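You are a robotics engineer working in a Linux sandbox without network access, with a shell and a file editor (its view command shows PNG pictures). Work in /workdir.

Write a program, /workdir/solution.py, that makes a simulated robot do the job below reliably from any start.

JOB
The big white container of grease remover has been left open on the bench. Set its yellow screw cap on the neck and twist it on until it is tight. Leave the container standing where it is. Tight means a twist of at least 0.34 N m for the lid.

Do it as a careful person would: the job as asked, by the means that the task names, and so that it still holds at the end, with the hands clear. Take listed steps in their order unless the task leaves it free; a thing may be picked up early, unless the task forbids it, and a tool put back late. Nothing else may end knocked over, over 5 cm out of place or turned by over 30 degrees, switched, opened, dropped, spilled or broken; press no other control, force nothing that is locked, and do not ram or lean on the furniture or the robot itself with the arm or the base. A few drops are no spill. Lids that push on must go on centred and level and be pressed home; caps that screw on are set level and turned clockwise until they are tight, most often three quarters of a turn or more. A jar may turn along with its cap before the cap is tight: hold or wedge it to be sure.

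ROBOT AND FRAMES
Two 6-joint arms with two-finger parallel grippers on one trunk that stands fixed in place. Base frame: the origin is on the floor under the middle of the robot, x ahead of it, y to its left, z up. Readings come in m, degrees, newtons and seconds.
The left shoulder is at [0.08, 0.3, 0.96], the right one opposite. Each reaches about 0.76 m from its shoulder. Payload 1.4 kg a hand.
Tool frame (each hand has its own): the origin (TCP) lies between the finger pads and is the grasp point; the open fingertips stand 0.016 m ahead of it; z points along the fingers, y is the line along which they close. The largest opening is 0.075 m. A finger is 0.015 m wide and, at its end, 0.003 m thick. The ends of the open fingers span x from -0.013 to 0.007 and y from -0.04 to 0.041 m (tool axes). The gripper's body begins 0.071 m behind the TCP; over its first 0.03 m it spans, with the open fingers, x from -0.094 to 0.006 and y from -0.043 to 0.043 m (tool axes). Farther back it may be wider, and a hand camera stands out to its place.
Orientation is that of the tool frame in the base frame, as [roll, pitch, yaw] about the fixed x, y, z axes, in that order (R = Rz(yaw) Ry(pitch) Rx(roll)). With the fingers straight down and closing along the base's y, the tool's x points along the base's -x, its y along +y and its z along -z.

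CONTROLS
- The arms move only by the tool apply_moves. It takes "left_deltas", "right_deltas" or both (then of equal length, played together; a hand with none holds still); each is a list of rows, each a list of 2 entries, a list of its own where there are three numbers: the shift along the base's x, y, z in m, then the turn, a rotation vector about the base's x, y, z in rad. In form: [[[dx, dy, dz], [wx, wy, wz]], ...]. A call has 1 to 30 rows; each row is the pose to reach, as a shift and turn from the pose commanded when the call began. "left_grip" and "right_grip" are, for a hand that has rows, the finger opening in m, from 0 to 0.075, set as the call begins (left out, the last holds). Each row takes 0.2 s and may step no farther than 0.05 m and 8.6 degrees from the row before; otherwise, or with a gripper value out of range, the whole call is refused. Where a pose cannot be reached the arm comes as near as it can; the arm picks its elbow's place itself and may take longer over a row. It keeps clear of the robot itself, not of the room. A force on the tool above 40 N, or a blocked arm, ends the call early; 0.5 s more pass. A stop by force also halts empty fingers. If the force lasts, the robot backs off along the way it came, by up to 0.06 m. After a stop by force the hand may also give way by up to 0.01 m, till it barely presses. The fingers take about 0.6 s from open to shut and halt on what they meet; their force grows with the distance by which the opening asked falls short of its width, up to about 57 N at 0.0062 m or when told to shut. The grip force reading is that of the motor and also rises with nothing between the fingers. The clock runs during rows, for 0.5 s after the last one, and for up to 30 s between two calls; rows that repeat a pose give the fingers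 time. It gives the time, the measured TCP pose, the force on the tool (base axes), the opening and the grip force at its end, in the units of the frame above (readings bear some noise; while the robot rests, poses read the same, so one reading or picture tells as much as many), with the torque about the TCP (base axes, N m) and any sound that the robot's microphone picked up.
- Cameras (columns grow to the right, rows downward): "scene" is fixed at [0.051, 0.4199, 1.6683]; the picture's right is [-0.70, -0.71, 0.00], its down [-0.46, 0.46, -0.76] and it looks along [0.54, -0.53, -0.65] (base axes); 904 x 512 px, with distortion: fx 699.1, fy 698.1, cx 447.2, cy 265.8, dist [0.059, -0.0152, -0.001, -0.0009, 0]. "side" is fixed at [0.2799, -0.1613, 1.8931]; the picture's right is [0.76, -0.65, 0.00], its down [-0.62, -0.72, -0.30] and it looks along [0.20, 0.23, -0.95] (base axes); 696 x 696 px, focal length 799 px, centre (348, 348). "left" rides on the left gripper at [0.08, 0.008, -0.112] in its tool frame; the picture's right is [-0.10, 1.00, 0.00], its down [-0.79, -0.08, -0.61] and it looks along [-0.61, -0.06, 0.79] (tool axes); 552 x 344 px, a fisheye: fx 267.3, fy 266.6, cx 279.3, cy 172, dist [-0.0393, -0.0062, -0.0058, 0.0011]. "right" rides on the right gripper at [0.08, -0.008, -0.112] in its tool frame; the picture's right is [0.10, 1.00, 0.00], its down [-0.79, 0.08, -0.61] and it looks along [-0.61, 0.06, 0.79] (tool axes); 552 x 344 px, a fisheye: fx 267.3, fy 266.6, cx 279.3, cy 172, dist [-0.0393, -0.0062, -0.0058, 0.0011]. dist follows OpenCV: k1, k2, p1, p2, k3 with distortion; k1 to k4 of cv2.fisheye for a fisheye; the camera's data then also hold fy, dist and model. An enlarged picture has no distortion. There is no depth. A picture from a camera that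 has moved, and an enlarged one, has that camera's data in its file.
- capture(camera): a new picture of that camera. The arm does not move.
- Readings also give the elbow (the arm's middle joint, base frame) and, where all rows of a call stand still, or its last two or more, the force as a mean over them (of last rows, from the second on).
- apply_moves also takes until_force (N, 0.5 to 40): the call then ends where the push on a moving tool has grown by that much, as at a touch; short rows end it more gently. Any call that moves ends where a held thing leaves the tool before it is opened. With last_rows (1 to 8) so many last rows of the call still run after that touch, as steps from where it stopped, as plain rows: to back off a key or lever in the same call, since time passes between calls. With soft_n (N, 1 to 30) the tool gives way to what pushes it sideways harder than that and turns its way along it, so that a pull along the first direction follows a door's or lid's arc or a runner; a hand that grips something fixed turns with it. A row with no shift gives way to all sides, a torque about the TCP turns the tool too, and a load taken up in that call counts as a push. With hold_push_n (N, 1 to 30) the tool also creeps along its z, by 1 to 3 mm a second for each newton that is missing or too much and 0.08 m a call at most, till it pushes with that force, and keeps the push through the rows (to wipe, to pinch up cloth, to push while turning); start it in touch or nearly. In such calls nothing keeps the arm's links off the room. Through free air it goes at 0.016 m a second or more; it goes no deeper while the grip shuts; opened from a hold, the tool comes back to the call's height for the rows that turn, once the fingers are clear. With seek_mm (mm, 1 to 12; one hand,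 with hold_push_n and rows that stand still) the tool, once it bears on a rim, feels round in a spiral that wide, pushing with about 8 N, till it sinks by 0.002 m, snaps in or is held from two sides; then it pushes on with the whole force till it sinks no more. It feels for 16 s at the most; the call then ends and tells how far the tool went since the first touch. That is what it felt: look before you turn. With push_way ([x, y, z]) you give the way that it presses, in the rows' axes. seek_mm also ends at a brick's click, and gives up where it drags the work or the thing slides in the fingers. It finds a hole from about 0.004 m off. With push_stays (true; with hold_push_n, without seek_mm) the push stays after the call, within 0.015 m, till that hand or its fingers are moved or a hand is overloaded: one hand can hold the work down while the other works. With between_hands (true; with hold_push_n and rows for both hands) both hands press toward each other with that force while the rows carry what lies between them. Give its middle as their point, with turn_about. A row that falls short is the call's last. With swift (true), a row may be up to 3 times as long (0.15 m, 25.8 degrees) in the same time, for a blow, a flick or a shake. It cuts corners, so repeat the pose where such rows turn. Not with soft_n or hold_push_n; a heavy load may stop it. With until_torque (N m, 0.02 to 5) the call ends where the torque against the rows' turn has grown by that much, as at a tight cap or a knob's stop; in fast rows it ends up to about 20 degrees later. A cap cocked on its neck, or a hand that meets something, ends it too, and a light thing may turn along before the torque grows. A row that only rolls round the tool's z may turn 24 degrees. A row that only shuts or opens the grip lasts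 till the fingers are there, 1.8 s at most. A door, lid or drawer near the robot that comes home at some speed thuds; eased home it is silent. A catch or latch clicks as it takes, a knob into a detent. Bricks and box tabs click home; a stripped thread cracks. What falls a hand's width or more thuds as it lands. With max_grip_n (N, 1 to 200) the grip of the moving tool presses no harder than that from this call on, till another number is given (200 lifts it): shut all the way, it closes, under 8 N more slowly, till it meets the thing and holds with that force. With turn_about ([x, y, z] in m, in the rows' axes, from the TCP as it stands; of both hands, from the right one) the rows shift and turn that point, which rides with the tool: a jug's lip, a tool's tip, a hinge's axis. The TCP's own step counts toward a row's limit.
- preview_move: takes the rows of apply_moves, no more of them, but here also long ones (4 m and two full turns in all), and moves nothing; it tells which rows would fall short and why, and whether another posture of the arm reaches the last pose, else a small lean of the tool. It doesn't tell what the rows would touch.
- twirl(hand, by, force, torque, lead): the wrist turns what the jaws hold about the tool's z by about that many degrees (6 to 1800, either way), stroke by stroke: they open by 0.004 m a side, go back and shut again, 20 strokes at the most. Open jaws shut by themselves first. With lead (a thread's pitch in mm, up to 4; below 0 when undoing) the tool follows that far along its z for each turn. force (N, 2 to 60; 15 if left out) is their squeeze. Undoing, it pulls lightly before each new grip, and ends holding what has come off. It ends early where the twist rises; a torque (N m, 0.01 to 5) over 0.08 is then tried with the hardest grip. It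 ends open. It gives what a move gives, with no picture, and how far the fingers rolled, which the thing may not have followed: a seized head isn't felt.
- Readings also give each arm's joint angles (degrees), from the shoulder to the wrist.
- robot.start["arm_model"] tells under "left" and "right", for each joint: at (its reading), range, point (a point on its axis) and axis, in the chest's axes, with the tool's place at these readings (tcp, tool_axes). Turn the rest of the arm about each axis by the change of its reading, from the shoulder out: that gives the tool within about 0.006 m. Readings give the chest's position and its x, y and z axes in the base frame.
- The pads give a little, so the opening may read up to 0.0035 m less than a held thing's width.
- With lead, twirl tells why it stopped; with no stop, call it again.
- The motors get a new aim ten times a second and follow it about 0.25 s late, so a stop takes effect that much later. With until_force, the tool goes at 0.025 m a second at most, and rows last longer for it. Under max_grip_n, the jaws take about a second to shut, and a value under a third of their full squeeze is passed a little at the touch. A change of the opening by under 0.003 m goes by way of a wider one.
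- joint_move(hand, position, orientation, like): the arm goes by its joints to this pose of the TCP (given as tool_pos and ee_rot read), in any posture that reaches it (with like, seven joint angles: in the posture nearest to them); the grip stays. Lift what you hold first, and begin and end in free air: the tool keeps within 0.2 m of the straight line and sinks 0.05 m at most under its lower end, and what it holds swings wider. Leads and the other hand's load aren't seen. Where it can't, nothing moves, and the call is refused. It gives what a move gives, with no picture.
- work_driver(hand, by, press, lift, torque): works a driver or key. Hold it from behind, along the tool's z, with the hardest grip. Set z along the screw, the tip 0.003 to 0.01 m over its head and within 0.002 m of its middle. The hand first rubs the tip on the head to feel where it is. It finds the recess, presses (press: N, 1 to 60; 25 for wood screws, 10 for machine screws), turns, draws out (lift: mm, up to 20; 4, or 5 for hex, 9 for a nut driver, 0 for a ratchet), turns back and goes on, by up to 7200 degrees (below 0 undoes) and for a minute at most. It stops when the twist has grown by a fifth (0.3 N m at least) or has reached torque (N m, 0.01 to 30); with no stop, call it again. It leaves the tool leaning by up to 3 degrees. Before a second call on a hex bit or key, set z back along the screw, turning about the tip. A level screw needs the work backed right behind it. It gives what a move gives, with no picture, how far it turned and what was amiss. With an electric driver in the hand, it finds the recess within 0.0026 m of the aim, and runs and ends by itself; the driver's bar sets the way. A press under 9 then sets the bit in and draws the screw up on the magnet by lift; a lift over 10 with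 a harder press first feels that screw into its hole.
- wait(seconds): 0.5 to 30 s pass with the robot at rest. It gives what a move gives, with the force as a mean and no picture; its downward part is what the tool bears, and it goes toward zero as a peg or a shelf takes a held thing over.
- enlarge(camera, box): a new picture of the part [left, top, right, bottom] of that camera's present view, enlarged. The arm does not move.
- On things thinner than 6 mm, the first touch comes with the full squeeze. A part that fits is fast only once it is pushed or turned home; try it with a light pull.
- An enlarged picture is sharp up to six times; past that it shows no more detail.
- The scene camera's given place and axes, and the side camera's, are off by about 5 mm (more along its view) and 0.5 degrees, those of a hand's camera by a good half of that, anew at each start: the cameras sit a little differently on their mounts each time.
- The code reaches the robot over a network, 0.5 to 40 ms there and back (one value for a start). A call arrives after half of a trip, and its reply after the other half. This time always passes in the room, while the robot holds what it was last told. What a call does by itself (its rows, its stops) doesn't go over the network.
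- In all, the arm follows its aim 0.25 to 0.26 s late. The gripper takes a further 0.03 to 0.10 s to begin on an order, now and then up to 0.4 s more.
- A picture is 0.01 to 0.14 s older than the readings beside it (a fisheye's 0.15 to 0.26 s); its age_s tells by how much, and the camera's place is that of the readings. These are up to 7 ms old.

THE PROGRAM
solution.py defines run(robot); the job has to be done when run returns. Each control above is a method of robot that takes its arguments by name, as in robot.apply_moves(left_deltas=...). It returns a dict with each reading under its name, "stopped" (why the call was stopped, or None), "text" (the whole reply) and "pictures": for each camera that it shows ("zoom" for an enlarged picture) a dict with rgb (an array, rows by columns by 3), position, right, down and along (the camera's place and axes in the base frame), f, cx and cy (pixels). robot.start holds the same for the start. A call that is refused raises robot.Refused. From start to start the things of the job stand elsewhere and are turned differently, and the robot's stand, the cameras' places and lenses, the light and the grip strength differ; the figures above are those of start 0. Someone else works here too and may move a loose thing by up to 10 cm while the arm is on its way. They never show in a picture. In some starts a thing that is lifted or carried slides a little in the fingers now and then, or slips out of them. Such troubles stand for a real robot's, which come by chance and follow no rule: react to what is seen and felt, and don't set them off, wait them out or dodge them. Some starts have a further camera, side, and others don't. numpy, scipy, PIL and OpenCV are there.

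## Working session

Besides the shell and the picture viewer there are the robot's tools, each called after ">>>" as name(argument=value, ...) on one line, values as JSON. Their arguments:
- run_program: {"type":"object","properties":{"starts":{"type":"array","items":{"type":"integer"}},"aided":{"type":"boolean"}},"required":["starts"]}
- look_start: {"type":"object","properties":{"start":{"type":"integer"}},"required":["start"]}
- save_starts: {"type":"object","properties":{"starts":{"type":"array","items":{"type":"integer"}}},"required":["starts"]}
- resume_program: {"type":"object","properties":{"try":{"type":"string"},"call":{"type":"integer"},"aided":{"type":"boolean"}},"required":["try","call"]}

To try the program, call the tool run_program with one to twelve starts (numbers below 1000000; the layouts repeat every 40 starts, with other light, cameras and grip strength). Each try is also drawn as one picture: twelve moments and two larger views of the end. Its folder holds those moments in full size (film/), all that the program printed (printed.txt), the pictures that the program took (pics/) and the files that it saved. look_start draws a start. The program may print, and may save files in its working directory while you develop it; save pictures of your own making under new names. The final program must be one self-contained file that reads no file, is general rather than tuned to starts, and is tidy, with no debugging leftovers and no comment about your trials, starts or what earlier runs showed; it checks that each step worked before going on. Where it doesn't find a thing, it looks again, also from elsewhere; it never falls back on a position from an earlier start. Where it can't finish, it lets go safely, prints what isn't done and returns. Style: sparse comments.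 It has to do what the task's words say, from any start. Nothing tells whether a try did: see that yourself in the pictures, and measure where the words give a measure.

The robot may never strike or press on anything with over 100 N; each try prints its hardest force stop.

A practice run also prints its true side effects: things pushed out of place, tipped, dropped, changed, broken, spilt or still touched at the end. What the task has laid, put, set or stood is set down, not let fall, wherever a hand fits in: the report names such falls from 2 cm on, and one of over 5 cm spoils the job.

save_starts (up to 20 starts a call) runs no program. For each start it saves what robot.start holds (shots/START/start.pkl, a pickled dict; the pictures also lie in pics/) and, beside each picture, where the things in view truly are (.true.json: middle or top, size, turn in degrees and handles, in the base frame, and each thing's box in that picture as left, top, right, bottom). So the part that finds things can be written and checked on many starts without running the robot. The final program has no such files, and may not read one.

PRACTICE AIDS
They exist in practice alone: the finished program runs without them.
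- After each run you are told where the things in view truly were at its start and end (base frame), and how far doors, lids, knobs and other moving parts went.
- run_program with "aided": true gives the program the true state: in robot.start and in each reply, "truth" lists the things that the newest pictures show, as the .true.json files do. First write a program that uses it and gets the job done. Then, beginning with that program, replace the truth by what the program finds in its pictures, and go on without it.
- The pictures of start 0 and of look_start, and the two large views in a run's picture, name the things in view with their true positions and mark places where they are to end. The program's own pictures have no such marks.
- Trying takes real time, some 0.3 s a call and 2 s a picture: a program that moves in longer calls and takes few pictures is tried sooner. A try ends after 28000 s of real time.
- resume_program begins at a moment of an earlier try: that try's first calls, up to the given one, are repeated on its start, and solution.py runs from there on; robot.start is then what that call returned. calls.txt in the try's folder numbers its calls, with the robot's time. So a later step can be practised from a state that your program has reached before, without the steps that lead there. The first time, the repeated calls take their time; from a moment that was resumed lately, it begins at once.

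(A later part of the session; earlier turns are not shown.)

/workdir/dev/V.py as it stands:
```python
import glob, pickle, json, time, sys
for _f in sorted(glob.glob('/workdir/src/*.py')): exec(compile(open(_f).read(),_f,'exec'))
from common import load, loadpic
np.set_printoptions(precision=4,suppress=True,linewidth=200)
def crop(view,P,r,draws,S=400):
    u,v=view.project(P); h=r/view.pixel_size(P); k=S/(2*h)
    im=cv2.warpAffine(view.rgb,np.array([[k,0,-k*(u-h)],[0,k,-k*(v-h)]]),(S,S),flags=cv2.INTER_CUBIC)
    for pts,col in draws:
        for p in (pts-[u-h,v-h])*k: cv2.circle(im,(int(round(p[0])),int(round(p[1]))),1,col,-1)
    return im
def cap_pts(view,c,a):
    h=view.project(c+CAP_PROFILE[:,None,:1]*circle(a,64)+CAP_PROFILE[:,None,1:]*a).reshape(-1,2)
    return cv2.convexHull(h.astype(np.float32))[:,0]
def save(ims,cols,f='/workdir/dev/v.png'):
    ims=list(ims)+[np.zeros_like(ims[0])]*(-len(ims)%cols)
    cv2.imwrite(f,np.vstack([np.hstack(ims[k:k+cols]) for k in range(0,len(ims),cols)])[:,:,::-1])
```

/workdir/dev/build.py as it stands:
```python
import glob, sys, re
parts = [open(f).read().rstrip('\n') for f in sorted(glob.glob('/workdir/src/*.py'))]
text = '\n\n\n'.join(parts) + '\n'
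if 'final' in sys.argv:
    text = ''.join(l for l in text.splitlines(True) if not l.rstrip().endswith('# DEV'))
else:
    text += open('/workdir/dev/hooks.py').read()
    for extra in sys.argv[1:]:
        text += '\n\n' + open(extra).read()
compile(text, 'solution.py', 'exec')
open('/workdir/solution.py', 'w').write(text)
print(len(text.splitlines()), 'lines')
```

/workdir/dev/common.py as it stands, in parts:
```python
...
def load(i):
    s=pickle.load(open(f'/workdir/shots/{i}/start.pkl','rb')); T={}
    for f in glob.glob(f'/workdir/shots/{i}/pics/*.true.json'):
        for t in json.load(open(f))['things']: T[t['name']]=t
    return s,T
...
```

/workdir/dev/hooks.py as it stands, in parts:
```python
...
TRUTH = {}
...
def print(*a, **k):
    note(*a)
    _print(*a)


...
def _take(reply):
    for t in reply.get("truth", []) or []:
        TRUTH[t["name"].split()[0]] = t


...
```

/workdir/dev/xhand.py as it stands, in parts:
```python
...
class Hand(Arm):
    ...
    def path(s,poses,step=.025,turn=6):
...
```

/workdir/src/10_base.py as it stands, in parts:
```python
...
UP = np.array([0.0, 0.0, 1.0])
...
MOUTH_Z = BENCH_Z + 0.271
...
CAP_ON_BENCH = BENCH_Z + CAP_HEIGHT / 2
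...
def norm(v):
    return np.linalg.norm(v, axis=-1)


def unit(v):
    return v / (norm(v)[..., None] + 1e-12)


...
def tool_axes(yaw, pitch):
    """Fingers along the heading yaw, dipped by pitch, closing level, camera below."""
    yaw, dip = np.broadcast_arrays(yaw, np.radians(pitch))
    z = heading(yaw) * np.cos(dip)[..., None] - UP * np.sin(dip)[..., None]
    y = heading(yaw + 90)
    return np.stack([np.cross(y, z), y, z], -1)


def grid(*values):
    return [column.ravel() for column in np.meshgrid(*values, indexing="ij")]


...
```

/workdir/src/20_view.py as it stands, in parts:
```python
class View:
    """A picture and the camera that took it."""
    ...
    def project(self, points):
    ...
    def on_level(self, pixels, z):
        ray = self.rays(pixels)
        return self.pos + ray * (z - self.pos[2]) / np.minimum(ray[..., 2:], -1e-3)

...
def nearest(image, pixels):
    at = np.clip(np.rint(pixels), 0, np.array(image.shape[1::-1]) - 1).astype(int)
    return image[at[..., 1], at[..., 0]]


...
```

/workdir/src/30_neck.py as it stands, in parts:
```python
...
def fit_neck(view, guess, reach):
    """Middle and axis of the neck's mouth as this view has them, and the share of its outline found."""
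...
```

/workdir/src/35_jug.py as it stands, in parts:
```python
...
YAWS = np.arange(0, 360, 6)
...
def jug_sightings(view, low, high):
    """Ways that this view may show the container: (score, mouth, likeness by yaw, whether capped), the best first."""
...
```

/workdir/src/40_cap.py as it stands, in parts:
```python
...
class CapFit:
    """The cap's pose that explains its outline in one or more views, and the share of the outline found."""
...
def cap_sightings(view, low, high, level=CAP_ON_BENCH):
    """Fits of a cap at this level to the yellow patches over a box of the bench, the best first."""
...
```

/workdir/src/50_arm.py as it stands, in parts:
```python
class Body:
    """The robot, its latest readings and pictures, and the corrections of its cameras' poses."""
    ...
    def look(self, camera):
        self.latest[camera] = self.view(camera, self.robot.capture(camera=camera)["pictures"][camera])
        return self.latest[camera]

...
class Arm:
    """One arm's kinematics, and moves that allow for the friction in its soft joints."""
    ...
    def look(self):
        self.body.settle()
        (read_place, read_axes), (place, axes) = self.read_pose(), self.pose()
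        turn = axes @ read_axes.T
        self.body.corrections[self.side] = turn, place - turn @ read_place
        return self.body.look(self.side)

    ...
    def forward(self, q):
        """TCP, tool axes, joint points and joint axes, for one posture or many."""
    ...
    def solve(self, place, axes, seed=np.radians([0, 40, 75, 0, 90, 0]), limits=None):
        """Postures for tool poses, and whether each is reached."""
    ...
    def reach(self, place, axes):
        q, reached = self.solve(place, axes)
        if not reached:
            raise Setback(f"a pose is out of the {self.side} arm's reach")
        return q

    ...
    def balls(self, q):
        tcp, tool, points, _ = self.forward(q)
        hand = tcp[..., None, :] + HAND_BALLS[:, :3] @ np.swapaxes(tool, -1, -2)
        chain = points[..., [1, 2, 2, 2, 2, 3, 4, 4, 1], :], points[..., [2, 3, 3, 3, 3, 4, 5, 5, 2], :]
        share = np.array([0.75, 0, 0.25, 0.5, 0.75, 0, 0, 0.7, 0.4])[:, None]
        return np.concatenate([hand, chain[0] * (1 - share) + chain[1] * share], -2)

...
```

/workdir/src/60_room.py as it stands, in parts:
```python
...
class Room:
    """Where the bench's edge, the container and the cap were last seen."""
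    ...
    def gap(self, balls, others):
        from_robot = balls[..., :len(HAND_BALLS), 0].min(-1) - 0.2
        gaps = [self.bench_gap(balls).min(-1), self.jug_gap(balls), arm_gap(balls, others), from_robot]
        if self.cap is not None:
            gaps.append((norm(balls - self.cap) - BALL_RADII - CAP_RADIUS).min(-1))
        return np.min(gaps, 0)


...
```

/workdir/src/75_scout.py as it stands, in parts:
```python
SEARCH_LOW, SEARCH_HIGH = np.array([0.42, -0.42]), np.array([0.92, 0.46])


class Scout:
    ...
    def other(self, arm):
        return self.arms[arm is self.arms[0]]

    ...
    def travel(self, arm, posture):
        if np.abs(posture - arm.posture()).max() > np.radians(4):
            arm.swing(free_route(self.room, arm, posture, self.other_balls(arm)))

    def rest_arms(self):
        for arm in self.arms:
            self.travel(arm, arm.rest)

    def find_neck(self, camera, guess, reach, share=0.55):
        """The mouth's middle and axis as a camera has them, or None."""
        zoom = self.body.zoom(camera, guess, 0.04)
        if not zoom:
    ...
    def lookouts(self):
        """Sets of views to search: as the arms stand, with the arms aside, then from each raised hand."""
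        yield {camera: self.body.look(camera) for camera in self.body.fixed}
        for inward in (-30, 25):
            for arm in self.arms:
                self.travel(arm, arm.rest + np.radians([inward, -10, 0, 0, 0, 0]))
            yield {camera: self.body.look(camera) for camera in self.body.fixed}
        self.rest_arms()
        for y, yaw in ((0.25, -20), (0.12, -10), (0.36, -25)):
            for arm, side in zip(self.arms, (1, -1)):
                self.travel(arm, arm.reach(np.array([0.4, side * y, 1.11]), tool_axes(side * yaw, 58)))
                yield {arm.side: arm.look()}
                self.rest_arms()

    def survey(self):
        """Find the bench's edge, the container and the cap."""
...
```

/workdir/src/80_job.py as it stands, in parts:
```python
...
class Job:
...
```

```bash
cd /workdir && grep -h -E "> (jug|neck) (left|right)" runs/039_start{0,4,18}/log.txt | cut -c1-120 | head -70; cat > dev/t29.py <<'E'
from V import *
log=lambda *a:None
class R: pass
Body.dev=lambda *a:None
s,T=load(6); r=R(); r.start=s; b=Body(r); A={k:Arm(b,k) for k in ('left','right')}
arm=A['left']
for y, yaw in ((0.25,-20),(0.12,-10)):
 for pitch in (30,35,40,45,50):
  for x in (0.42,0.46,):
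    zs=np.arange(0.9,1.5,0.01)
    q,ok=arm.solve(np.column_stack([np.full(len(zs),x),np.full(len(zs),y),zs]),tool_axes(yaw,pitch))
    if ok.any():
        k=np.flatnonzero(ok)[-1]; p,R_=arm.forward(q[k])[:2]
        room=Room(); room.edge=.48; L=(p+R_@arm.lens)
        print(y,yaw,pitch,x,zs[k].round(2),np.degrees(q[k]).round(0),L.round(2), room.gap(arm.balls(q[k:k+1]),A['right'].balls(A['right'].rest)).round(3), np.degrees(np.arctan2(L[2]-MOUTH_Z,np.array([.58,.75,.85])-L[0])).round())
E
cd dev && python t29.py
```

```text
  > jug left 0.21 [0.48   0.2925 1.041 ] 102 False
  > jug left 0.2 [0.455  0.2925 1.056 ] 90 False
  > jug right 0.24 [ 0.5275 -0.2925  1.041 ] 78 False
  > neck right [ 0.5223 -0.2891  1.0442] [ 0.0879 -0.0268  0.9958] 0.59
  > jug left 0.23 [0.435 0.33  1.056] 84 False
  > neck left [0.4318 0.321  1.0632] [-0.1181  0.1034  0.9876] 0.63
  > jug right 0.22 [ 0.475 -0.18   1.071] 312 False
  > neck right [ 0.5155 -0.1837  1.0484] [0.0778 0.1128 0.9906] 0.57
  > jug left 0.21 [0.465 0.375 1.056] 300 False
  > jug left 0.2 [0.49   0.3725 1.041 ] 0 False
  > jug right 0.25 [ 0.485 -0.29   1.041] 324 False
  > neck right [ 0.4586 -0.3006  1.0575] [ 0.0962 -0.0923  0.9911] 0.45
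  > jug right 0.24 [ 0.46   -0.3025  1.056 ] 330 False
  > neck right [ 0.4411 -0.3163  1.0715] [-0.0006  0.0313  0.9995] 0.51
  > jug left 0.24 [0.49   0.3125 1.041 ] 312 False
  > neck left [0.4953 0.3147 1.0363] [ 0.1987 -0.0035  0.98  ] 0.65
  > jug right 0.24 [ 0.46  -0.205  1.071] 348 False
  > neck right [ 0.4753 -0.1966  1.0638] [-0.097  -0.0604  0.9934] 0.67
  > jug left 0.24 [0.51   0.0325 1.041 ] 120 False
  > neck left [0.4995 0.0374 1.0464] [0.1285 0.0357 0.9911] 0.55
  > jug right 0.24 [0.4425 0.025  1.071 ] 246 False
  > neck right [0.4326 0.0146 1.0749] [-0.1371  0.0604  0.9887] 0.51
  > jug right 0.22 [ 0.49   -0.0875  1.056 ] 270 False
  > jug left 0.2 [0.4925 0.395  1.041 ] 24 False
  > jug left 0.2 [0.47   0.3975 1.056 ] 90 False
  > jug right 0.26 [ 0.4775 -0.2825  1.056 ] 336 False
  > neck right [ 0.4532 -0.2998  1.0719] [-0.0299  0.0357  0.9989] 0.6
  > jug left 0.26 [ 0.8175 -0.0525  1.056 ] 234 False
  > neck left [ 0.9174 -0.1105  1.0365] [0.0465 0.0721 0.9963] 0.57
  > jug right 0.24 [ 0.505  -0.1925  1.041 ] 306 False
  > neck right [ 0.5253 -0.1807  1.027 ] [0.0481 0.0233 0.9986] 0.5
  > jug right 0.24 [ 0.44  -0.265  1.086] 132 False
  > neck right [ 0.4639 -0.2648  1.0729] [-0.1709 -0.0333  0.9847] 0.57
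  > jug left 0.35 [ 0.8825 -0.055   1.041 ] 102 False
  > neck left [ 0.8833 -0.0504  1.0418] [0.0564 0.0817 0.9951] 0.65
  > jug right 0.27 [ 0.4275 -0.005   1.086 ] 246 False
  > neck right [0.4585 0.0212 1.0674] [-0.1639  0.0716  0.9839] 0.55
  > jug right 0.26 [0.4525 0.0175 1.071 ] 258 False
  > neck right [0.4414 0.0083 1.0771] [-0.0998 -0.0019  0.995 ] 0.53
  > jug left 0.41 [ 0.88  -0.035  1.056] 318 False
  > neck left [ 0.8532 -0.0193  1.0624] [ 0.0001 -0.018   0.9998] 0.53
  > jug left 0.34 [0.88   0.0975 1.071 ] 168 False
  > neck left [0.8187 0.1335 1.0847] [-0.0176  0.0016  0.9998] 0.59
  > jug right 0.26 [ 0.46   -0.3075  1.071 ] 264 False
  > neck right [ 0.4463 -0.3191  1.0815] [-0.0881  0.0415  0.9952] 0.58
0.25 -20 30 0.42 1.28 [ 2.  8. 36. 77. 74. -9.] [0.29 0.3  1.27] [0.084] [34. 23. 19.]
0.25 -20 30 0.46 1.26 [ 2. 11. 40. 70. 74. -9.] [0.33 0.3  1.25] [0.094] [35. 23. 19.]
0.25 -20 35 0.42 1.26 [  3.  10.  36.  81.  76. -10.] [0.29 0.3  1.26] [0.083] [33. 22. 19.]
0.25 -20 35 0.46 1.24 [  2.  13.  39.  74.  76. -10.] [0.33 0.3  1.24] [0.093] [34. 22. 18.]
0.25 -20 40 0.42 1.24 [  3.  12.  35.  84.  77. -11.] [0.29 0.3  1.25] [0.084] [32. 21. 18.]
0.25 -20 40 0.46 1.22 [  3.  16.  37.  78.  77. -11.] [0.33 0.3  1.23] [0.093] [33. 21. 17.]
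0.25 -20 45 0.42 1.21 [  4.  10.  45.  82.  79. -11.] [0.29 0.3  1.23] [0.085] [29. 19. 16.]
0.25 -20 45 0.46 1.2 [  4.  19.  35.  82.  79. -12.] [0.33 0.3  1.22] [0.092] [32. 20. 16.]
0.25 -20 50 0.42 1.19 [  5.  12.  45.  84.  80. -12.] [0.3  0.3  1.22] [0.088] [28. 19. 15.]
0.25 -20 50 0.46 1.17 [  4.  18.  43.  80.  80. -12.] [0.34 0.3  1.2 ] [0.067] [29. 18. 15.]
0.12 -10 30 0.42 1.26 [ 33.  12.  38.  72. 110.  12.] [0.29 0.15 1.25] [0.05] [31. 21. 17.]
0.12 -10 30 0.46 1.25 [ 30.  19.  33.  70. 107.  10.] [0.33 0.15 1.24] [0.057] [33. 21. 17.]
0.12 -10 35 0.42 1.24 [ 33.  14.  37.  76. 108.  13.] [0.29 0.15 1.24] [0.052] [30. 20. 16.]
0.12 -10 35 0.46 1.22 [ 29.  18.  39.  70. 105.  11.] [0.33 0.15 1.22] [0.058] [30. 19. 16.]
0.12 -10 40 0.42 1.22 [ 32.  17.  35.  80. 107.  14.] [0.29 0.15 1.23] [0.053] [28. 19. 16.]
0.12 -10 40 0.46 1.2 [ 28.  21.  36.  74. 104.  12.] [0.33 0.15 1.21] [0.06] [29. 18. 15.]
0.12 -10 45 0.42 1.2 [ 31.  20.  34.  84. 105.  15.] [0.29 0.15 1.22] [0.054] [27. 18. 15.]
0.12 -10 45 0.46 1.18 [ 28.  25.  33.  79. 102.  13.] [0.33 0.15 1.2 ] [0.06] [27. 17. 14.]
0.12 -10 50 0.42 1.17 [ 30.  19.  42.  82. 103.  16.] [0.29 0.15 1.2 ] [0.056] [25. 16. 13.]
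0.12 -10 50 0.46 1.15 [ 27.  24.  39.  78. 101.  13.] [0.33 0.15 1.18] [0.047] [24. 15. 12.]
```

```bash
cd /workdir && python - <<'E'
import sys
sys.path.insert(0,'dev'); from sub import sub
sub('src/75_scout.py',("""        for y, yaw in ((0.25, -20), (0.12, -10), (0.36, -25)):
            for arm, side in zip(self.arms, (1, -1)):
                self.travel(arm, arm.reach(np.array([0.4, side * y, 1.11]), tool_axes(side * yaw, 58)))
                yield {arm.side: arm.look()}
                self.rest_arms()
""","""        for y, yaw in ((0.25, -20), (0.12, -10)):
            for arm, side in zip(self.arms, (1, -1)):
                for x, z, pitch in ((0.4, 1.11, 58), (0.46, 1.21, 34)):
                    self.travel(arm, arm.reach(np.array([x, side * y, z]), tool_axes(side * yaw, pitch)))
                    yield {arm.side: arm.look()}
                self.rest_arms()
"""))
E
cat > dev/f_look.py <<'E'
def run(robot):
    _take(robot.start); job = Job(robot); scout = job.scout
    scout.survey()
    L = np.array(TRUTH["lid"]["centre"]); J = np.r_[TRUTH["grease"]["centre"][:2], MOUTH_Z]
    for k, views in enumerate(scout.lookouts()):
        for camera, view in views.items():
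            if not view.on_hand or view.pos[2] < 1.19: continue
            msg = f"{camera} {k} rise {np.degrees(np.arcsin(unit(view.pos - J)[2])):.0f} yaw {TRUTH['grease']['yaw'] % 360}"
            for score, mouth, by_yaw, capped in jug_sightings(view, SEARCH_LOW, SEARCH_HIGH)[:3]:
                zoom = job.body.zoom(camera, mouth, 0.04)
                if zoom:
                    c, a, sh = fit_neck(zoom, mouth, 0.006)
                    msg += f" | s{score:.2f} {((mouth - J) * 1e3).round().astype(int)} y{YAWS[by_yaw.argmax()]} sh{sh:.2f} {((c - J) * 1e3).round().astype(int)}"
            print(msg)
E
python dev/build.py dev/f_look.py
```

```text
1745 lines
```

>>> run_program(starts=[0,1,4,7,12,18], aided=true)

```text
start 0: the program ran to its end; ended at 98 s after 56 calls; force stops 0; side effects: none; picture: runs/040_start0/film.png
truly, at the start (base frame, m): grease remover container middle [0.601, 0.112, 0.941], turned 92.0 degrees; lid middle [0.58, -0.046, 0.811], turned -90.0 degrees; tool drawer middle [0.653, -0.18, 0.687], slid to 0.0 (shut 0.0, open 0.36); inspection pad middle [0.812, -0.2, 0.804], turned -87.0 degrees
truly, at the end (base frame, m): grease remover container middle [0.601, 0.112, 0.941], turned 92.0 degrees; lid middle [0.58, -0.046, 0.811], turned -90.0 degrees; tool drawer middle [0.653, -0.18, 0.687], slid to 0.0 (shut 0.0, open 0.36); inspection pad middle [0.812, -0.2, 0.804], turned -87.0 degrees
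truly, parts that move: tool drawer slides from 0 (shut) to 360 (open) mm: 0 at the start, 0 to 0 on the way, 0 at the end
left 4 rise 22 yaw 92.0 | s0.21 [ -6 118 -15] y282 sh0.50 [-39 132   6] | s0.19 [ 22 113 -30] y66 sh0.50 [ 19 114 -27] | s0.18 [ 59  11 -30] y18 sh0.49 [100 -13 -55]
right 6 rise 15 yaw 92.0 | s0.28 [  87 -369    0] y306 sh0.51 [  56 -376   14] | s0.25 [-143 -139   30] y276 sh0.61 [-156 -167   43] | s0.22 [ 137 -429  -30] y216 sh0.44 [ 144 -430  -33]
left 8 rise 26 yaw 92.0 | s0.31 [-11  -2   0] y90 sh0.88 [ 3  0 -6] | s0.30 [ 19  -4 -15] y288 sh0.90 [ 2  1 -6] | s0.28 [ 47  -7 -30] y300 sh0.90 [ 2  0 -6]
right 10 rise 19 yaw 92.0 | s0.27 [-96  76 -15] y108 sh0.57 [-107   46   -2] | s0.26 [-81 108 -30] y108 sh0.54 [-105   50   -4] | s0.25 [ 134 -312  -30] y24 sh0.48 [ 200 -318  -57]

start 1: the program ran to its end; ended at 97 s after 56 calls; force stops 0; side effects: none; picture: runs/040_start1/film.png
truly, at the start (base frame, m): grease remover container middle [0.672, 0.284, 0.941], turned 116.0 degrees; lid middle [0.63, 0.13, 0.811], turned -90.0 degrees; tool drawer middle [0.703, -0.08, 0.687], slid to 0.0 (shut 0.0, open 0.36)
truly, at the end (base frame, m): grease remover container middle [0.672, 0.284, 0.941], turned 116.0 degrees; lid middle [0.63, 0.13, 0.811], turned -90.0 degrees; tool drawer middle [0.703, -0.08, 0.687], slid to 0.0 (shut 0.0, open 0.36)
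truly, parts that move: tool drawer slides from 0 (shut) to 360 (open) mm: 0 at the start, 0 to 0 on the way, 0 at the end
left 4 rise 22 yaw 116.0 | s0.27 [-22  16  15] y42 sh0.53 [ 88  12 -27] | s0.26 [ 43  -1 -30] y138 sh0.87 [  1   2 -11] | s0.24 [ 11  -9 -15] y60 sh0.69 [ 26   0 -22]
right 6 rise 11 yaw 116.0 | s0.27 [  36 -486  -15] y348 sh0.49 [ -24 -510   13] | s0.27 [   1 -496    0] y144 sh0.60 [ -63 -516   28] | s0.21 [-182 -484   30] y318 sh0.59 [-184 -485   33]
left 8 rise 21 yaw 116.0 | s0.28 [6 9 0] y114 sh0.89 [ 5 10 -1] | s0.28 [  16 -244  -15] y312 sh0.48 [   6 -239   -7] | s0.27 [  41 -294  -30] y66 sh0.53 [  79 -304  -43]
right 10 rise 14 yaw 116.0 | s0.27 [  -4 -406    0] y186 sh0.54 [ -13 -412    6] | s0.26 [  68 -471  -30] y66 sh0.49 [ 160 -477  -65] | s0.17 [ -84 -244  -30] y354 sh0.49 [ -11 -190  -83]

start 4: the program ran to its end; ended at 96 s after 56 calls; force stops 0; side effects: none; picture: runs/040_start4/film.png
truly, at the start (base frame, m): grease remover container middle [0.744, 0.12, 0.941], turned 173.0 degrees; lid middle [0.667, -0.09, 0.811], turned -90.0 degrees; tool drawer middle [0.703, -0.13, 0.687], slid to 0.0 (shut 0.0, open 0.36)
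truly, at the end (base frame, m): grease remover container middle [0.744, 0.12, 0.941], turned 173.0 degrees; lid middle [0.667, -0.09, 0.811], turned -90.0 degrees; tool drawer middle [0.703, -0.13, 0.687], slid to 0.0 (shut 0.0, open 0.36)
truly, parts that move: tool drawer slides from 0 (shut) to 360 (open) mm: 0 at the start, 0 to 0 on the way, 0 at the end
left 4 rise 17 yaw 173.0 | s0.25 [-56 -17 -15] y66 sh0.53 [-133   21   17] | s0.25 [-24 -37 -30] y240 sh0.44 [-119   20   15] | s0.20 [-149  -12  -30] y6 sh0.50 [-169    5  -15]
right 6 rise 13 yaw 173.0 | s0.23 [-159 -395    0] y288 sh0.59 [-167 -396    6] | s0.23 [-131 -392  -15] y216 sh0.53 [-157 -395    0] | s0.18 [-156 -290  -30] y90 sh0.55 [-121 -273  -52]
left 8 rise 18 yaw 173.0 | s0.26 [ -26 -155  -30] y60 sh0.50 [ -31 -147  -26] | s0.24 [-21 -82 -30] y252 sh0.49 [-84 -63  -5] | s0.20 [-151 -102  -30] y54 sh0.56 [-148 -104  -33]
right 10 rise 15 yaw 173.0 | s0.25 [-156 -297    0] y288 sh0.53 [-136 -299  -11] | s0.24 [-131 -300  -15] y288 sh0.60 [-157 -296    1] | s0.15 [-179 -205  -15] y312 sh0.51 [-189 -206   -8]

start 7: the program ran to its end; ended at 98 s after 56 calls; force stops 0; side effects: none; picture: runs/040_start7/film.png
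truly, at the start (base frame, m): grease remover container middle [0.641, -0.022, 0.941], turned 16.0 degrees; lid middle [0.58, -0.18, 0.811], turned -90.0 degrees; tool drawer middle [0.653, -0.18, 0.687], slid to 0.0 (shut 0.0, open 0.36); inspection pad middle [0.812, -0.2, 0.804], turned -87.0 degrees
truly, at the end (base frame, m): grease remover container middle [0.641, -0.022, 0.941], turned 16.0 degrees; lid middle [0.58, -0.18, 0.811], turned -90.0 degrees; tool drawer middle [0.653, -0.18, 0.687], slid to 0.0 (shut 0.0, open 0.36); inspection pad middle [0.812, -0.2, 0.804], turned -87.0 degrees
truly, parts that move: tool drawer slides from 0 (shut) to 360 (open) mm: 0 at the start, 0 to 0 on the way, 0 at the end
left 4 rise 17 yaw 16.0 | s0.15 [-83 210 -15] y18 sh0.54 [-100  217   -3] | s0.15 [-61 200 -30] y18 sh0.56 [-58 198 -32] | s0.14 [-106  220    0] y12 sh0.53 [-103  219   -1]
right 6 rise 18 yaw 16.0 | s0.16 [ -76 -165  -15] y108 sh0.47 [ -43 -146  -38] | s0.16 [ -56 -155  -30] y120 sh0.49 [ -52 -152  -31] | s0.16 [ -98 -180    0] y102 sh0.51 [ -45 -147  -37]
left 8 rise 21 yaw 16.0 | s0.21 [-41 157   0] y168 sh0.52 [-29 158  -5] | s0.21 [ 17 147 -30] y270 sh0.49 [-72 157  17] | s0.17 [ 39  80 -15] y282 sh0.52 [ 39  78 -17]
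right 10 rise 22 yaw 16.0 | s0.20 [-101  125  -15] y300 sh0.45 [-60 168 -40] | s0.20 [-81 150 -30] y180 sh0.49 [-88 141 -24] | s0.15 [-146   10   30] y228 sh0.50 [-174  -10   51]

start 12: the program ran to its end; ended at 97 s after 56 calls; force stops 0; side effects: none; picture: runs/040_start12/film.png
truly, at the start (base frame, m): grease remover container middle [0.656, -0.075, 0.941], turned -169.0 degrees; lid middle [0.68, -0.283, 0.811], turned -90.0 degrees; tool drawer middle [0.753, -0.13, 0.687], slid to 0.0 (shut 0.0, open 0.36)
truly, at the end (base frame, m): grease remover container middle [0.656, -0.075, 0.941], turned -169.0 degrees; lid middle [0.68, -0.283, 0.811], turned -90.0 degrees; tool drawer middle [0.753, -0.13, 0.687], slid to 0.0 (shut 0.0, open 0.36)
truly, parts that move: tool drawer slides from 0 (shut) to 360 (open) mm: 0 at the start, 0 to 0 on the way, 0 at the end
left 4 rise 15 yaw 191.0 | s0.17 [-151  313   30] y18 sh0.58 [-139  306   21] | s0.15 [-106  298    0] y282 sh0.59 [-93 290 -12] | s0.14 [-63 283 -30] y282 sh0.57 [-75 285 -24]
right 6 rise 19 yaw 191.0 | s0.31 [ -3 -47   0] y330 sh0.59 [ 52 -13 -28] | s0.29 [-38 -65  15] y120 sh0.54 [ 29 -28 -14] | s0.27 [ 29 -30 -15] y336 sh0.62 [ 75   1 -39]
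left 8 rise 19 yaw 191.0 | s0.26 [-48  85  30] y288 sh0.50 [-64  91  38] | s0.26 [-8 65 15] y288 sh0.58 [21 51  2] | s0.24 [29 50  0] y270 sh0.57 [-29  73  22]
right 10 rise 22 yaw 191.0 | s0.20 [-93 -87  15] y54 sh0.62 [-98 -89  16] | s0.18 [-43 -87 -15] y180 sh0.56 [-95 -89  14] | s0.18 [-121  -87   30] y282 sh0.53 [-105  -88   20]

start 18: the program ran to its end; ended at 97 s after 56 calls; force stops 0; side effects: none; picture: runs/040_start18/film.png
truly, at the start (base frame, m): grease remover container middle [0.751, 0.104, 0.941], turned -103.0 degrees; lid middle [0.665, -0.09, 0.811], turned -90.0 degrees; tool drawer middle [0.703, -0.13, 0.687], slid to 0.0 (shut 0.0, open 0.36)
truly, at the end (base frame, m): grease remover container middle [0.751, 0.104, 0.941], turned -103.0 degrees; lid middle [0.665, -0.09, 0.811], turned -90.0 degrees; tool drawer middle [0.703, -0.13, 0.687], slid to 0.0 (shut 0.0, open 0.36)
truly, parts that move: tool drawer slides from 0 (shut) to 360 (open) mm: 0 at the start, 0 to 0 on the way, 0 at the end
left 4 rise 16 yaw 257.0 | s0.23 [ 157 -164  -15] y264 sh0.52 [ 30 -82  21] | s0.23 [ 67 -86   0] y234 sh0.67 [ 72 -89   1] | s0.22 [  47 -101   15] y18 sh0.58 [  55 -107   14]
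right 6 rise 13 yaw 257.0 | s0.28 [ -11 -331  -30] y330 sh0.53 [ -20 -338  -23] | s0.17 [-216 -294    0] y90 sh0.49 [-210 -289   -4] | s0.16 [-196 -281  -15] y90 sh0.55 [-155 -259  -44]
left 8 rise 18 yaw 257.0 | s0.26 [ 112 -149    0] y66 sh0.52 [  29 -117   23] | s0.24 [ -3 -89  30] y246 sh0.53 [-55 -74  44] | s0.24 [  52 -114   15] y24 sh0.50 [-64 -71  46]
right 10 rise 15 yaw 257.0 | s0.19 [-261  -81   30] y282 sh0.53 [-259  -78   26] | s0.18 [-183   16  -30] y66 sh0.50 [-148   67  -61] | s0.18 [-238  -59   15] y282 sh0.47 [-259  -79   26]
```

```bash
cd /workdir && cat > dev/t31.py <<'E'
from V import *
log=lambda *a:None
class R: pass
Body.dev=lambda *a:None
s,T=load(6); r=R(); r.start=s; b=Body(r); A={k:Arm(b,k) for k in ('left','right')}
room=Room(); room.edge=.47
v=View(s['pictures']['left'],True)
mask=np.ones((344,552),np.uint8)
cv2.fillPoly(mask,[np.array([[215,125],[100,255],[150,344],[410,344],[445,255],[345,135],[338,285],[280,285],[280,255],[210,250]])],0)
Y,X=np.mgrid[:344,:552]; mask[np.hypot(X-279,Y-172)>262]=0; mask[:12]=0; mask[-12:]=0
nx,ny=grid(np.arange(.56,.81,.04),np.arange(-.12,.33,.05)); N=np.column_stack([nx,ny,0*nx+MOUTH_Z])
cx,cy=grid(np.arange(.52,.78,.04),np.arange(-.33,.2,.05)); C=np.column_stack([cx,cy,0*cx+.81])
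for name,arm in A.items():
    J=np.array(grid(np.arange(-20,61,10),np.arange(0,31,10),[35,45,60],np.arange(30,81,10),np.arange(50,131,10),[-110,-90,-70,70,90,110])).T
    q=np.radians(J); p,Rr=arm.forward(q)[:2]; L=p+Rr@arm.lens; Ax=Rr@arm.lens_axes
    def vis(P):
        d=np.einsum('npi,nij->npj',P[None]-L[:,None],Ax); t=np.arctan2(norm(d[...,:2]),d[...,2]); t=t*(1-.0393*t*t-.0062*t**4)
        uv=np.array([279,172])+267*unit(d[...,:2])*t[...,None]
        ok=(uv>=0).all(-1)&(uv<[551,343]).all(-1)&(d[...,2]>0)
        return ok&(nearest(mask,uv)>0)
    rise=np.degrees(np.arcsin(unit(L[:,None]-N[None])[...,2]))
    vn=vis(N)&(rise>25); vc=vis(C)
    sc=vn.mean(1)+vc.mean(1)
    top=np.argsort(-sc)[:300]; other=A['left' if name=='right' else 'right']
    g=room.gap(arm.balls(q[top]),other.balls(other.rest)); top=top[g>.04]
    for k in top[:8]: print(name,J[k],L[k].round(2),vn[k].mean().round(2),vc[k].mean().round(2))
E
cd dev && python t31.py
```

```text
left [-10   0  45  80  50 110] [0.28 0.21 1.45] 1.0 0.96
left [  0   0  35  60  70 -90] [0.34 0.4  1.45] 0.98 0.97
left [-10   0  35  60  60 -90] [0.34 0.43 1.45] 0.97 0.97
left [  0   0  35  80  60 110] [0.24 0.17 1.47] 0.94 1.0
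left [-10  10  35  50  50 -90] [0.44 0.43 1.43] 0.97 0.96
left [-10   0  45  50  50 -90] [0.39 0.42 1.43] 0.97 0.96
left [ 10   0  35  60  80 -90] [0.34 0.37 1.45] 0.97 0.96
left [-10   0  45  70  50 110] [0.28 0.21 1.46] 0.92 1.0
right [  10    0   45   70   70 -110] [ 0.39 -0.33  1.41] 0.98 0.99
right [  10    0   35   80   70 -110] [ 0.35 -0.34  1.43] 0.97 0.99
right [  10   10   35   70   70 -110] [ 0.44 -0.32  1.41] 1.0 0.95
right [   0    0   35   80   60 -110] [ 0.35 -0.37  1.43] 0.95 0.99
right [  20    0   45   70   80 -110] [ 0.38 -0.29  1.42] 0.95 0.99
right [  30    0   45   70   90 -110] [ 0.37 -0.26  1.43] 0.95 0.99
right [  20    0   35   80   80 -110] [ 0.34 -0.31  1.44] 0.95 0.99
right [   0    0   45   70   60 -110] [ 0.39 -0.37  1.41] 0.94 0.99
```

```bash
cd /workdir && python - <<'E'
import sys
sys.path.insert(0,'dev'); from sub import sub
sub('src/75_scout.py',("""        for y, yaw in ((0.25, -20), (0.12, -10)):
            for arm, side in zip(self.arms, (1, -1)):
                for x, z, pitch in ((0.4, 1.11, 58), (0.46, 1.21, 34)):
                    self.travel(arm, arm.reach(np.array([x, side * y, z]), tool_axes(side * yaw, pitch)))
                    yield {arm.side: arm.look()}
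                self.rest_arms()
""","""        for arm in self.arms:
            for posture in RAISED:
                self.travel(arm, posture)
                yield {arm.side: arm.look()}
            self.rest_arms()
"""),("np.array([0.92, 0.46])\n","np.array([0.92, 0.46])\nRAISED = np.radians([[10, 0, 42, 68, 75, -105], [-5, 0, 42, 78, 55, 108]])  # the hand's camera high over the bench\n"))
E
cat > dev/f_look.py <<'E'
def run(robot):
    _take(robot.start); job = Job(robot); scout = job.scout
    scout.survey()
    L = np.array(TRUTH["lid"]["centre"]); J = np.r_[TRUTH["grease"]["centre"][:2], MOUTH_Z]
    job.room.mouth = job.room.cap = None
    for k, views in enumerate(scout.lookouts()):
        for camera, view in views.items():
            if not view.on_hand: continue
            msg = f"{camera} {k} rise {np.degrees(np.arcsin(unit(view.pos - J)[2])):.0f} yaw {TRUTH['grease']['yaw'] % 360}"
            for score, mouth, by_yaw, capped in jug_sightings(view, SEARCH_LOW, SEARCH_HIGH)[:2]:
                zoom = job.body.zoom(camera, mouth, 0.04)
                if zoom:
                    c, a, sh = fit_neck(zoom, mouth, 0.006)
                    msg += f" | s{score:.2f} {((mouth - J) * 1e3).round().astype(int)} y{YAWS[by_yaw.argmax()]} sh{sh:.2f} {((c - J) * 1e3).round().astype(int)}"
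            fits = cap_sightings(view, SEARCH_LOW, SEARCH_HIGH)
            if fits:
                f = fits[0]
                msg += f" || cap n{len(fits)} {f.share:.2f} level {((view.on_level(view.project(f.centre), CAP_ON_BENCH) - L) * 1e3).round()[:2]}"
                z = job.body.zoom(camera, f.centre, 0.04)
                if z:
                    g = CapFit([z], f.centre, UP, 0.02, 4.0)
                    d = g.centre - view.pos
                    P = view.pos + unit(d * [1, 1, 0]) * np.sqrt(max(0, d @ d - (view.pos[2] - CAP_ON_BENCH)**2))
                    msg += f" zoom {g.share:.2f} {((g.centre - L) * 1e3).round()} range {((P - L) * 1e3).round()[:2]}"
            print(msg)
E
python dev/build.py dev/f_look.py
```

```text
1756 lines
```

>>> run_program(starts=[0,1,4,7,12,18], aided=true)

```text
start 0: the program ran to its end; ended at 104 s after 44 calls; force stops 0; side effects: none; picture: runs/041_start0/film.png
truly, at the start (base frame, m): grease remover container middle [0.601, 0.112, 0.941], turned 92.0 degrees; lid middle [0.58, -0.046, 0.811], turned -90.0 degrees; tool drawer middle [0.653, -0.18, 0.687], slid to 0.0 (shut 0.0, open 0.36); inspection pad middle [0.812, -0.2, 0.804], turned -87.0 degrees
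truly, at the end (base frame, m): grease remover container middle [0.601, 0.112, 0.941], turned 92.0 degrees; lid middle [0.58, -0.046, 0.811], turned -90.0 degrees; tool drawer middle [0.653, -0.18, 0.687], slid to 0.0 (shut 0.0, open 0.36); inspection pad middle [0.812, -0.2, 0.804], turned -87.0 degrees
truly, parts that move: tool drawer slides from 0 (shut) to 360 (open) mm: 0 at the start, 0 to 0 on the way, 0 at the end
left 3 rise 48 yaw 92.0 | s0.54 [-6  3  0] y90 sh0.92 [-1 -4 -9] | s0.53 [  4  -7 -15] y90 sh0.93 [-1 -4 -8] || cap n2 0.74 level [-13.  11.] zoom 0.69 [ -7.  -2. -18.] range [  4. -24.]
left 4 rise 48 yaw 92.0 | s0.50 [ 12  -9 -15] y90 sh0.91 [ 1 -5 -6] | s0.50 [-1 -4  0] y96 sh0.91 [ 1 -5 -6] || cap n2 0.90 level [-7. -2.] zoom 0.99 [-3. -5. -9.] range [  8. -14.]
right 5 rise 35 yaw 92.0 | s0.32 [ 109 -344    0] y186 sh0.41 [  47 -370   68] | s0.32 [  94 -349   15] y186 sh0.42 [ 116 -342   -9] || cap n1 1.00 level [ 15. -10.] zoom 1.00 [15. -9. -3.] range [19. -4.]
right 6 rise 40 yaw 92.0 | s0.49 [ 12  -7 -15] y90 sh0.88 [  8  -9 -12] | s0.48 [ -1 -17   0] y90 sh0.89 [  9  -9 -12] || cap n2 1.00 level [  7. -17.] zoom 1.00 [ 13. -16. -10.] range [ 30. -10.]

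start 1: the program ran to its end; ended at 101 s after 44 calls; force stops 0; side effects: none; picture: runs/041_start1/film.png
truly, at the start (base frame, m): grease remover container middle [0.672, 0.284, 0.941], turned 116.0 degrees; lid middle [0.63, 0.13, 0.811], turned -90.0 degrees; tool drawer middle [0.703, -0.08, 0.687], slid to 0.0 (shut 0.0, open 0.36)
truly, at the end (base frame, m): grease remover container middle [0.672, 0.284, 0.941], turned 116.0 degrees; lid middle [0.63, 0.13, 0.811], turned -90.0 degrees; tool drawer middle [0.703, -0.08, 0.687], slid to 0.0 (shut 0.0, open 0.36)
truly, parts that move: tool drawer slides from 0 (shut) to 360 (open) mm: 0 at the start, 0 to 0 on the way, 0 at the end
left 3 rise 49 yaw 116.0 | s0.52 [ 18  11 -30] y114 sh0.95 [  5  12 -14] | s0.51 [  6  11 -15] y120 sh0.94 [  5  12 -13] || cap n2 0.85 level [-9. 33.] zoom 1.00 [ -0.  25. -22.] range [32.  1.]
left 4 rise 42 yaw 116.0 | s0.29 [  36 -146   30] y210 sh0.36 [ -14 -142   68] | s0.28 [  53 -149   15] y6 sh0.40 [  80 -148   -6] || cap n1 0.88 level [-9. 18.] zoom 1.00 [  1.  18. -19.] range [33. 14.]
right 5 rise 27 yaw 116.0 | s0.26 [  68 -439  -30] y198 sh0.46 [ 131 -410 -102] | s0.26 [  53 -446  -15] y72 sh0.53 [ -16 -489   65] || cap n1 0.97 level [-12.  -8.] zoom 1.00 [ -8.   3. -17.] range [ 0. 20.]
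right 6 rise 31 yaw 116.0 | s0.29 [  -4 -381    0] y174 sh0.49 [  30 -376  -37] | s0.29 [ -19 -386   15] y180 sh0.55 [  11 -380  -19] || cap n1 0.89 level [-21.  -5.] zoom 1.00 [ -9.   4. -20.] range [11. 22.]

start 4: the program ran to its end; ended at 100 s after 44 calls; force stops 0; side effects: none; picture: runs/041_start4/film.png
truly, at the start (base frame, m): grease remover container middle [0.744, 0.12, 0.941], turned 173.0 degrees; lid middle [0.667, -0.09, 0.811], turned -90.0 degrees; tool drawer middle [0.703, -0.13, 0.687], slid to 0.0 (shut 0.0, open 0.36)
truly, at the end (base frame, m): grease remover container middle [0.744, 0.12, 0.941], turned 173.0 degrees; lid middle [0.667, -0.09, 0.811], turned -90.0 degrees; tool drawer middle [0.703, -0.13, 0.687], slid to 0.0 (shut 0.0, open 0.36)
truly, parts that move: tool drawer slides from 0 (shut) to 360 (open) mm: 0 at the start, 0 to 0 on the way, 0 at the end
left 3 rise 40 yaw 173.0 | s0.52 [ -9  10 -15] y174 sh0.95 [ -1   3 -23] | s0.51 [  6   0 -30] y174 sh0.95 [  0   3 -23] || cap n1 1.07 level [-19.  24.] zoom 1.28 [ -9.   5. -25.] range [  8. -20.]
left 4 rise 38 yaw 173.0 | s0.49 [-11   3 -15] y174 sh0.95 [ -1   1 -24] | s0.48 [-29   5   0] y174 sh0.95 [ -1   1 -24] || cap n2 1.05 level [-23.  11.] zoom 1.17 [-10.   2. -25.] range [ 18. -17.]
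right 5 rise 31 yaw 173.0 | s0.45 [ 36  13 -15] y168 sh0.87 [13 -8  1] | s0.41 [ 49  30 -30] y24 sh0.81 [14 -7  0] || cap n1 1.09 level [ 27. -16.] zoom 1.00 [ 21. -19.   7.] range [ 13. -25.]
right 6 rise 34 yaw 173.0 | s0.47 [ 44   3 -30] y78 sh0.95 [ 16 -16  -6] | s0.46 [ 26  -7 -15] y78 sh0.96 [ 17 -16  -6] || cap n1 0.96 level [ 24. -28.] zoom 1.00 [ 24. -30.   2.] range [ 21. -30.]

start 7: the program ran to its end; ended at 104 s after 44 calls; force stops 0; side effects: none; picture: runs/041_start7/film.png
truly, at the start (base frame, m): grease remover container middle [0.641, -0.022, 0.941], turned 16.0 degrees; lid middle [0.58, -0.18, 0.811], turned -90.0 degrees; tool drawer middle [0.653, -0.18, 0.687], slid to 0.0 (shut 0.0, open 0.36); inspection pad middle [0.812, -0.2, 0.804], turned -87.0 degrees
truly, at the end (base frame, m): grease remover container middle [0.641, -0.022, 0.941], turned 16.0 degrees; lid middle [0.58, -0.18, 0.811], turned -90.0 degrees; tool drawer middle [0.653, -0.18, 0.687], slid to 0.0 (shut 0.0, open 0.36); inspection pad middle [0.812, -0.2, 0.804], turned -87.0 degrees
truly, parts that move: tool drawer slides from 0 (shut) to 360 (open) mm: 0 at the start, 0 to 0 on the way, 0 at the end
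left 3 rise 38 yaw 16.0 | s0.49 [ 14 -10  15] y192 sh0.82 [ 9 -9 19] | s0.46 [ 27 -28   0] y192 sh0.84 [ 9 -9 19] || cap n1 1.11 level [ 24. -22.] zoom 1.00 [ 19. -11.  15.] range [12.  4.]
left 4 rise 41 yaw 16.0 | s0.55 [12  2 15] y12 sh0.94 [11  3 13] | s0.55 [27 -5  0] y18 sh0.94 [11  3 12] || cap n1 1.14 level [26. -1.] zoom 1.10 [23.  4.  4.] range [19.  8.]
right 5 rise 41 yaw 16.0 | s0.46 [19 25 15] y12 sh0.94 [ 8 11 27] | s0.45 [34 40  0] y6 sh0.95 [ 8 11 27] || cap n1 0.89 level [37. 18.] zoom 1.00 [27. 11. 21.] range [-10. -17.]
right 6 rise 43 yaw 16.0 | s0.50 [14 10 15] y18 sh0.88 [ 6  4 24] | s0.48 [29 17  0] y24 sh0.88 [ 6  4 24] || cap n1 1.00 level [35.  4.] zoom 0.88 [27.  1. 18.] range [-10.   0.]

start 12: the program ran to its end; ended at 101 s after 41 calls; force stops 0; side effects: none; picture: runs/041_start12/film.png
truly, at the start (base frame, m): grease remover container middle [0.656, -0.075, 0.941], turned -169.0 degrees; lid middle [0.68, -0.283, 0.811], turned -90.0 degrees; tool drawer middle [0.753, -0.13, 0.687], slid to 0.0 (shut 0.0, open 0.36)
truly, at the end (base frame, m): grease remover container middle [0.656, -0.075, 0.941], turned -169.0 degrees; lid middle [0.68, -0.283, 0.811], turned -90.0 degrees; tool drawer middle [0.753, -0.13, 0.687], slid to 0.0 (shut 0.0, open 0.36)
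truly, parts that move: tool drawer slides from 0 (shut) to 360 (open) mm: 0 at the start, 0 to 0 on the way, 0 at the end
left 3 rise 35 yaw 191.0 | s0.41 [-6  0 15] y162 sh0.87 [-4 -4 11] | s0.37 [ 29 -50 -30] y186 sh0.86 [ 41 -71 -51]
left 4 rise 39 yaw 191.0 | s0.42 [-3 -2 15] y174 sh0.87 [-5 -3 15] | s0.40 [ 29 -27 -15] y198 sh0.86 [-2 -6 12] || cap n1 0.70 level [ 16. -44.]
right 5 rise 43 yaw 191.0 | s0.47 [  9 -12   0] y216 sh0.88 [12 -8 -6] | s0.46 [ 19   0 -15] y210 sh0.88 [12 -8 -6] || cap n1 0.81 level [ 44. -30.] zoom 0.97 [ 34. -32.  17.] range [  3. -34.]
right 6 rise 43 yaw 191.0 | s0.51 [ 22   3 -15] y30 sh0.88 [10 -2 -2] | s0.49 [ 37   8 -30] y24 sh0.85 [12 -1 -4]

start 18: the program ran to its end; ended at 103 s after 44 calls; force stops 0; side effects: none; picture: runs/041_start18/film.png
truly, at the start (base frame, m): grease remover container middle [0.751, 0.104, 0.941], turned -103.0 degrees; lid middle [0.665, -0.09, 0.811], turned -90.0 degrees; tool drawer middle [0.703, -0.13, 0.687], slid to 0.0 (shut 0.0, open 0.36)
truly, at the end (base frame, m): grease remover container middle [0.751, 0.104, 0.941], turned -103.0 degrees; lid middle [0.665, -0.09, 0.811], turned -90.0 degrees; tool drawer middle [0.703, -0.13, 0.687], slid to 0.0 (shut 0.0, open 0.36)
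truly, parts that move: tool drawer slides from 0 (shut) to 360 (open) mm: 0 at the start, 0 to 0 on the way, 0 at the end
left 3 rise 38 yaw 257.0 | s0.49 [ 49 -21  30] y264 sh0.91 [10 -2 59] | s0.42 [ 69 -36  15] y252 sh0.90 [10 -2 59] || cap n1 1.14 level [ 66. -49.] zoom 1.00 [35. -9. 54.] range [-1. 40.]
left 4 rise 38 yaw 257.0 | s0.44 [39 -1 30] y258 sh0.88 [ 7  5 51] | s0.43 [62 -6 15] y60 sh0.86 [ 7  5 51] || cap n1 1.06 level [ 65. -16.] zoom 1.00 [34.  5. 41.] range [-11.  33.]
right 5 rise 32 yaw 257.0 | s0.40 [ 29  41 -30] y258 sh0.85 [ 5 13 -8] | s0.27 [ -28 -289  -15] y198 sh0.56 [ -42 -297   -2] || cap n1 0.89 level [-13.  19.] zoom 1.00 [ -9.  25. -14.] range [ 6. 40.]
right 6 rise 34 yaw 257.0 | s0.29 [ -56 -226  -30] y156 sh0.47 [ -39 -225  -48] | s0.29 [ -68 -229  -15] y156 sh0.44 [ -96 -236   11] || cap n2 0.96 level [-20.  16.] zoom 1.00 [ -8.  17. -18.] range [18. 25.]
```

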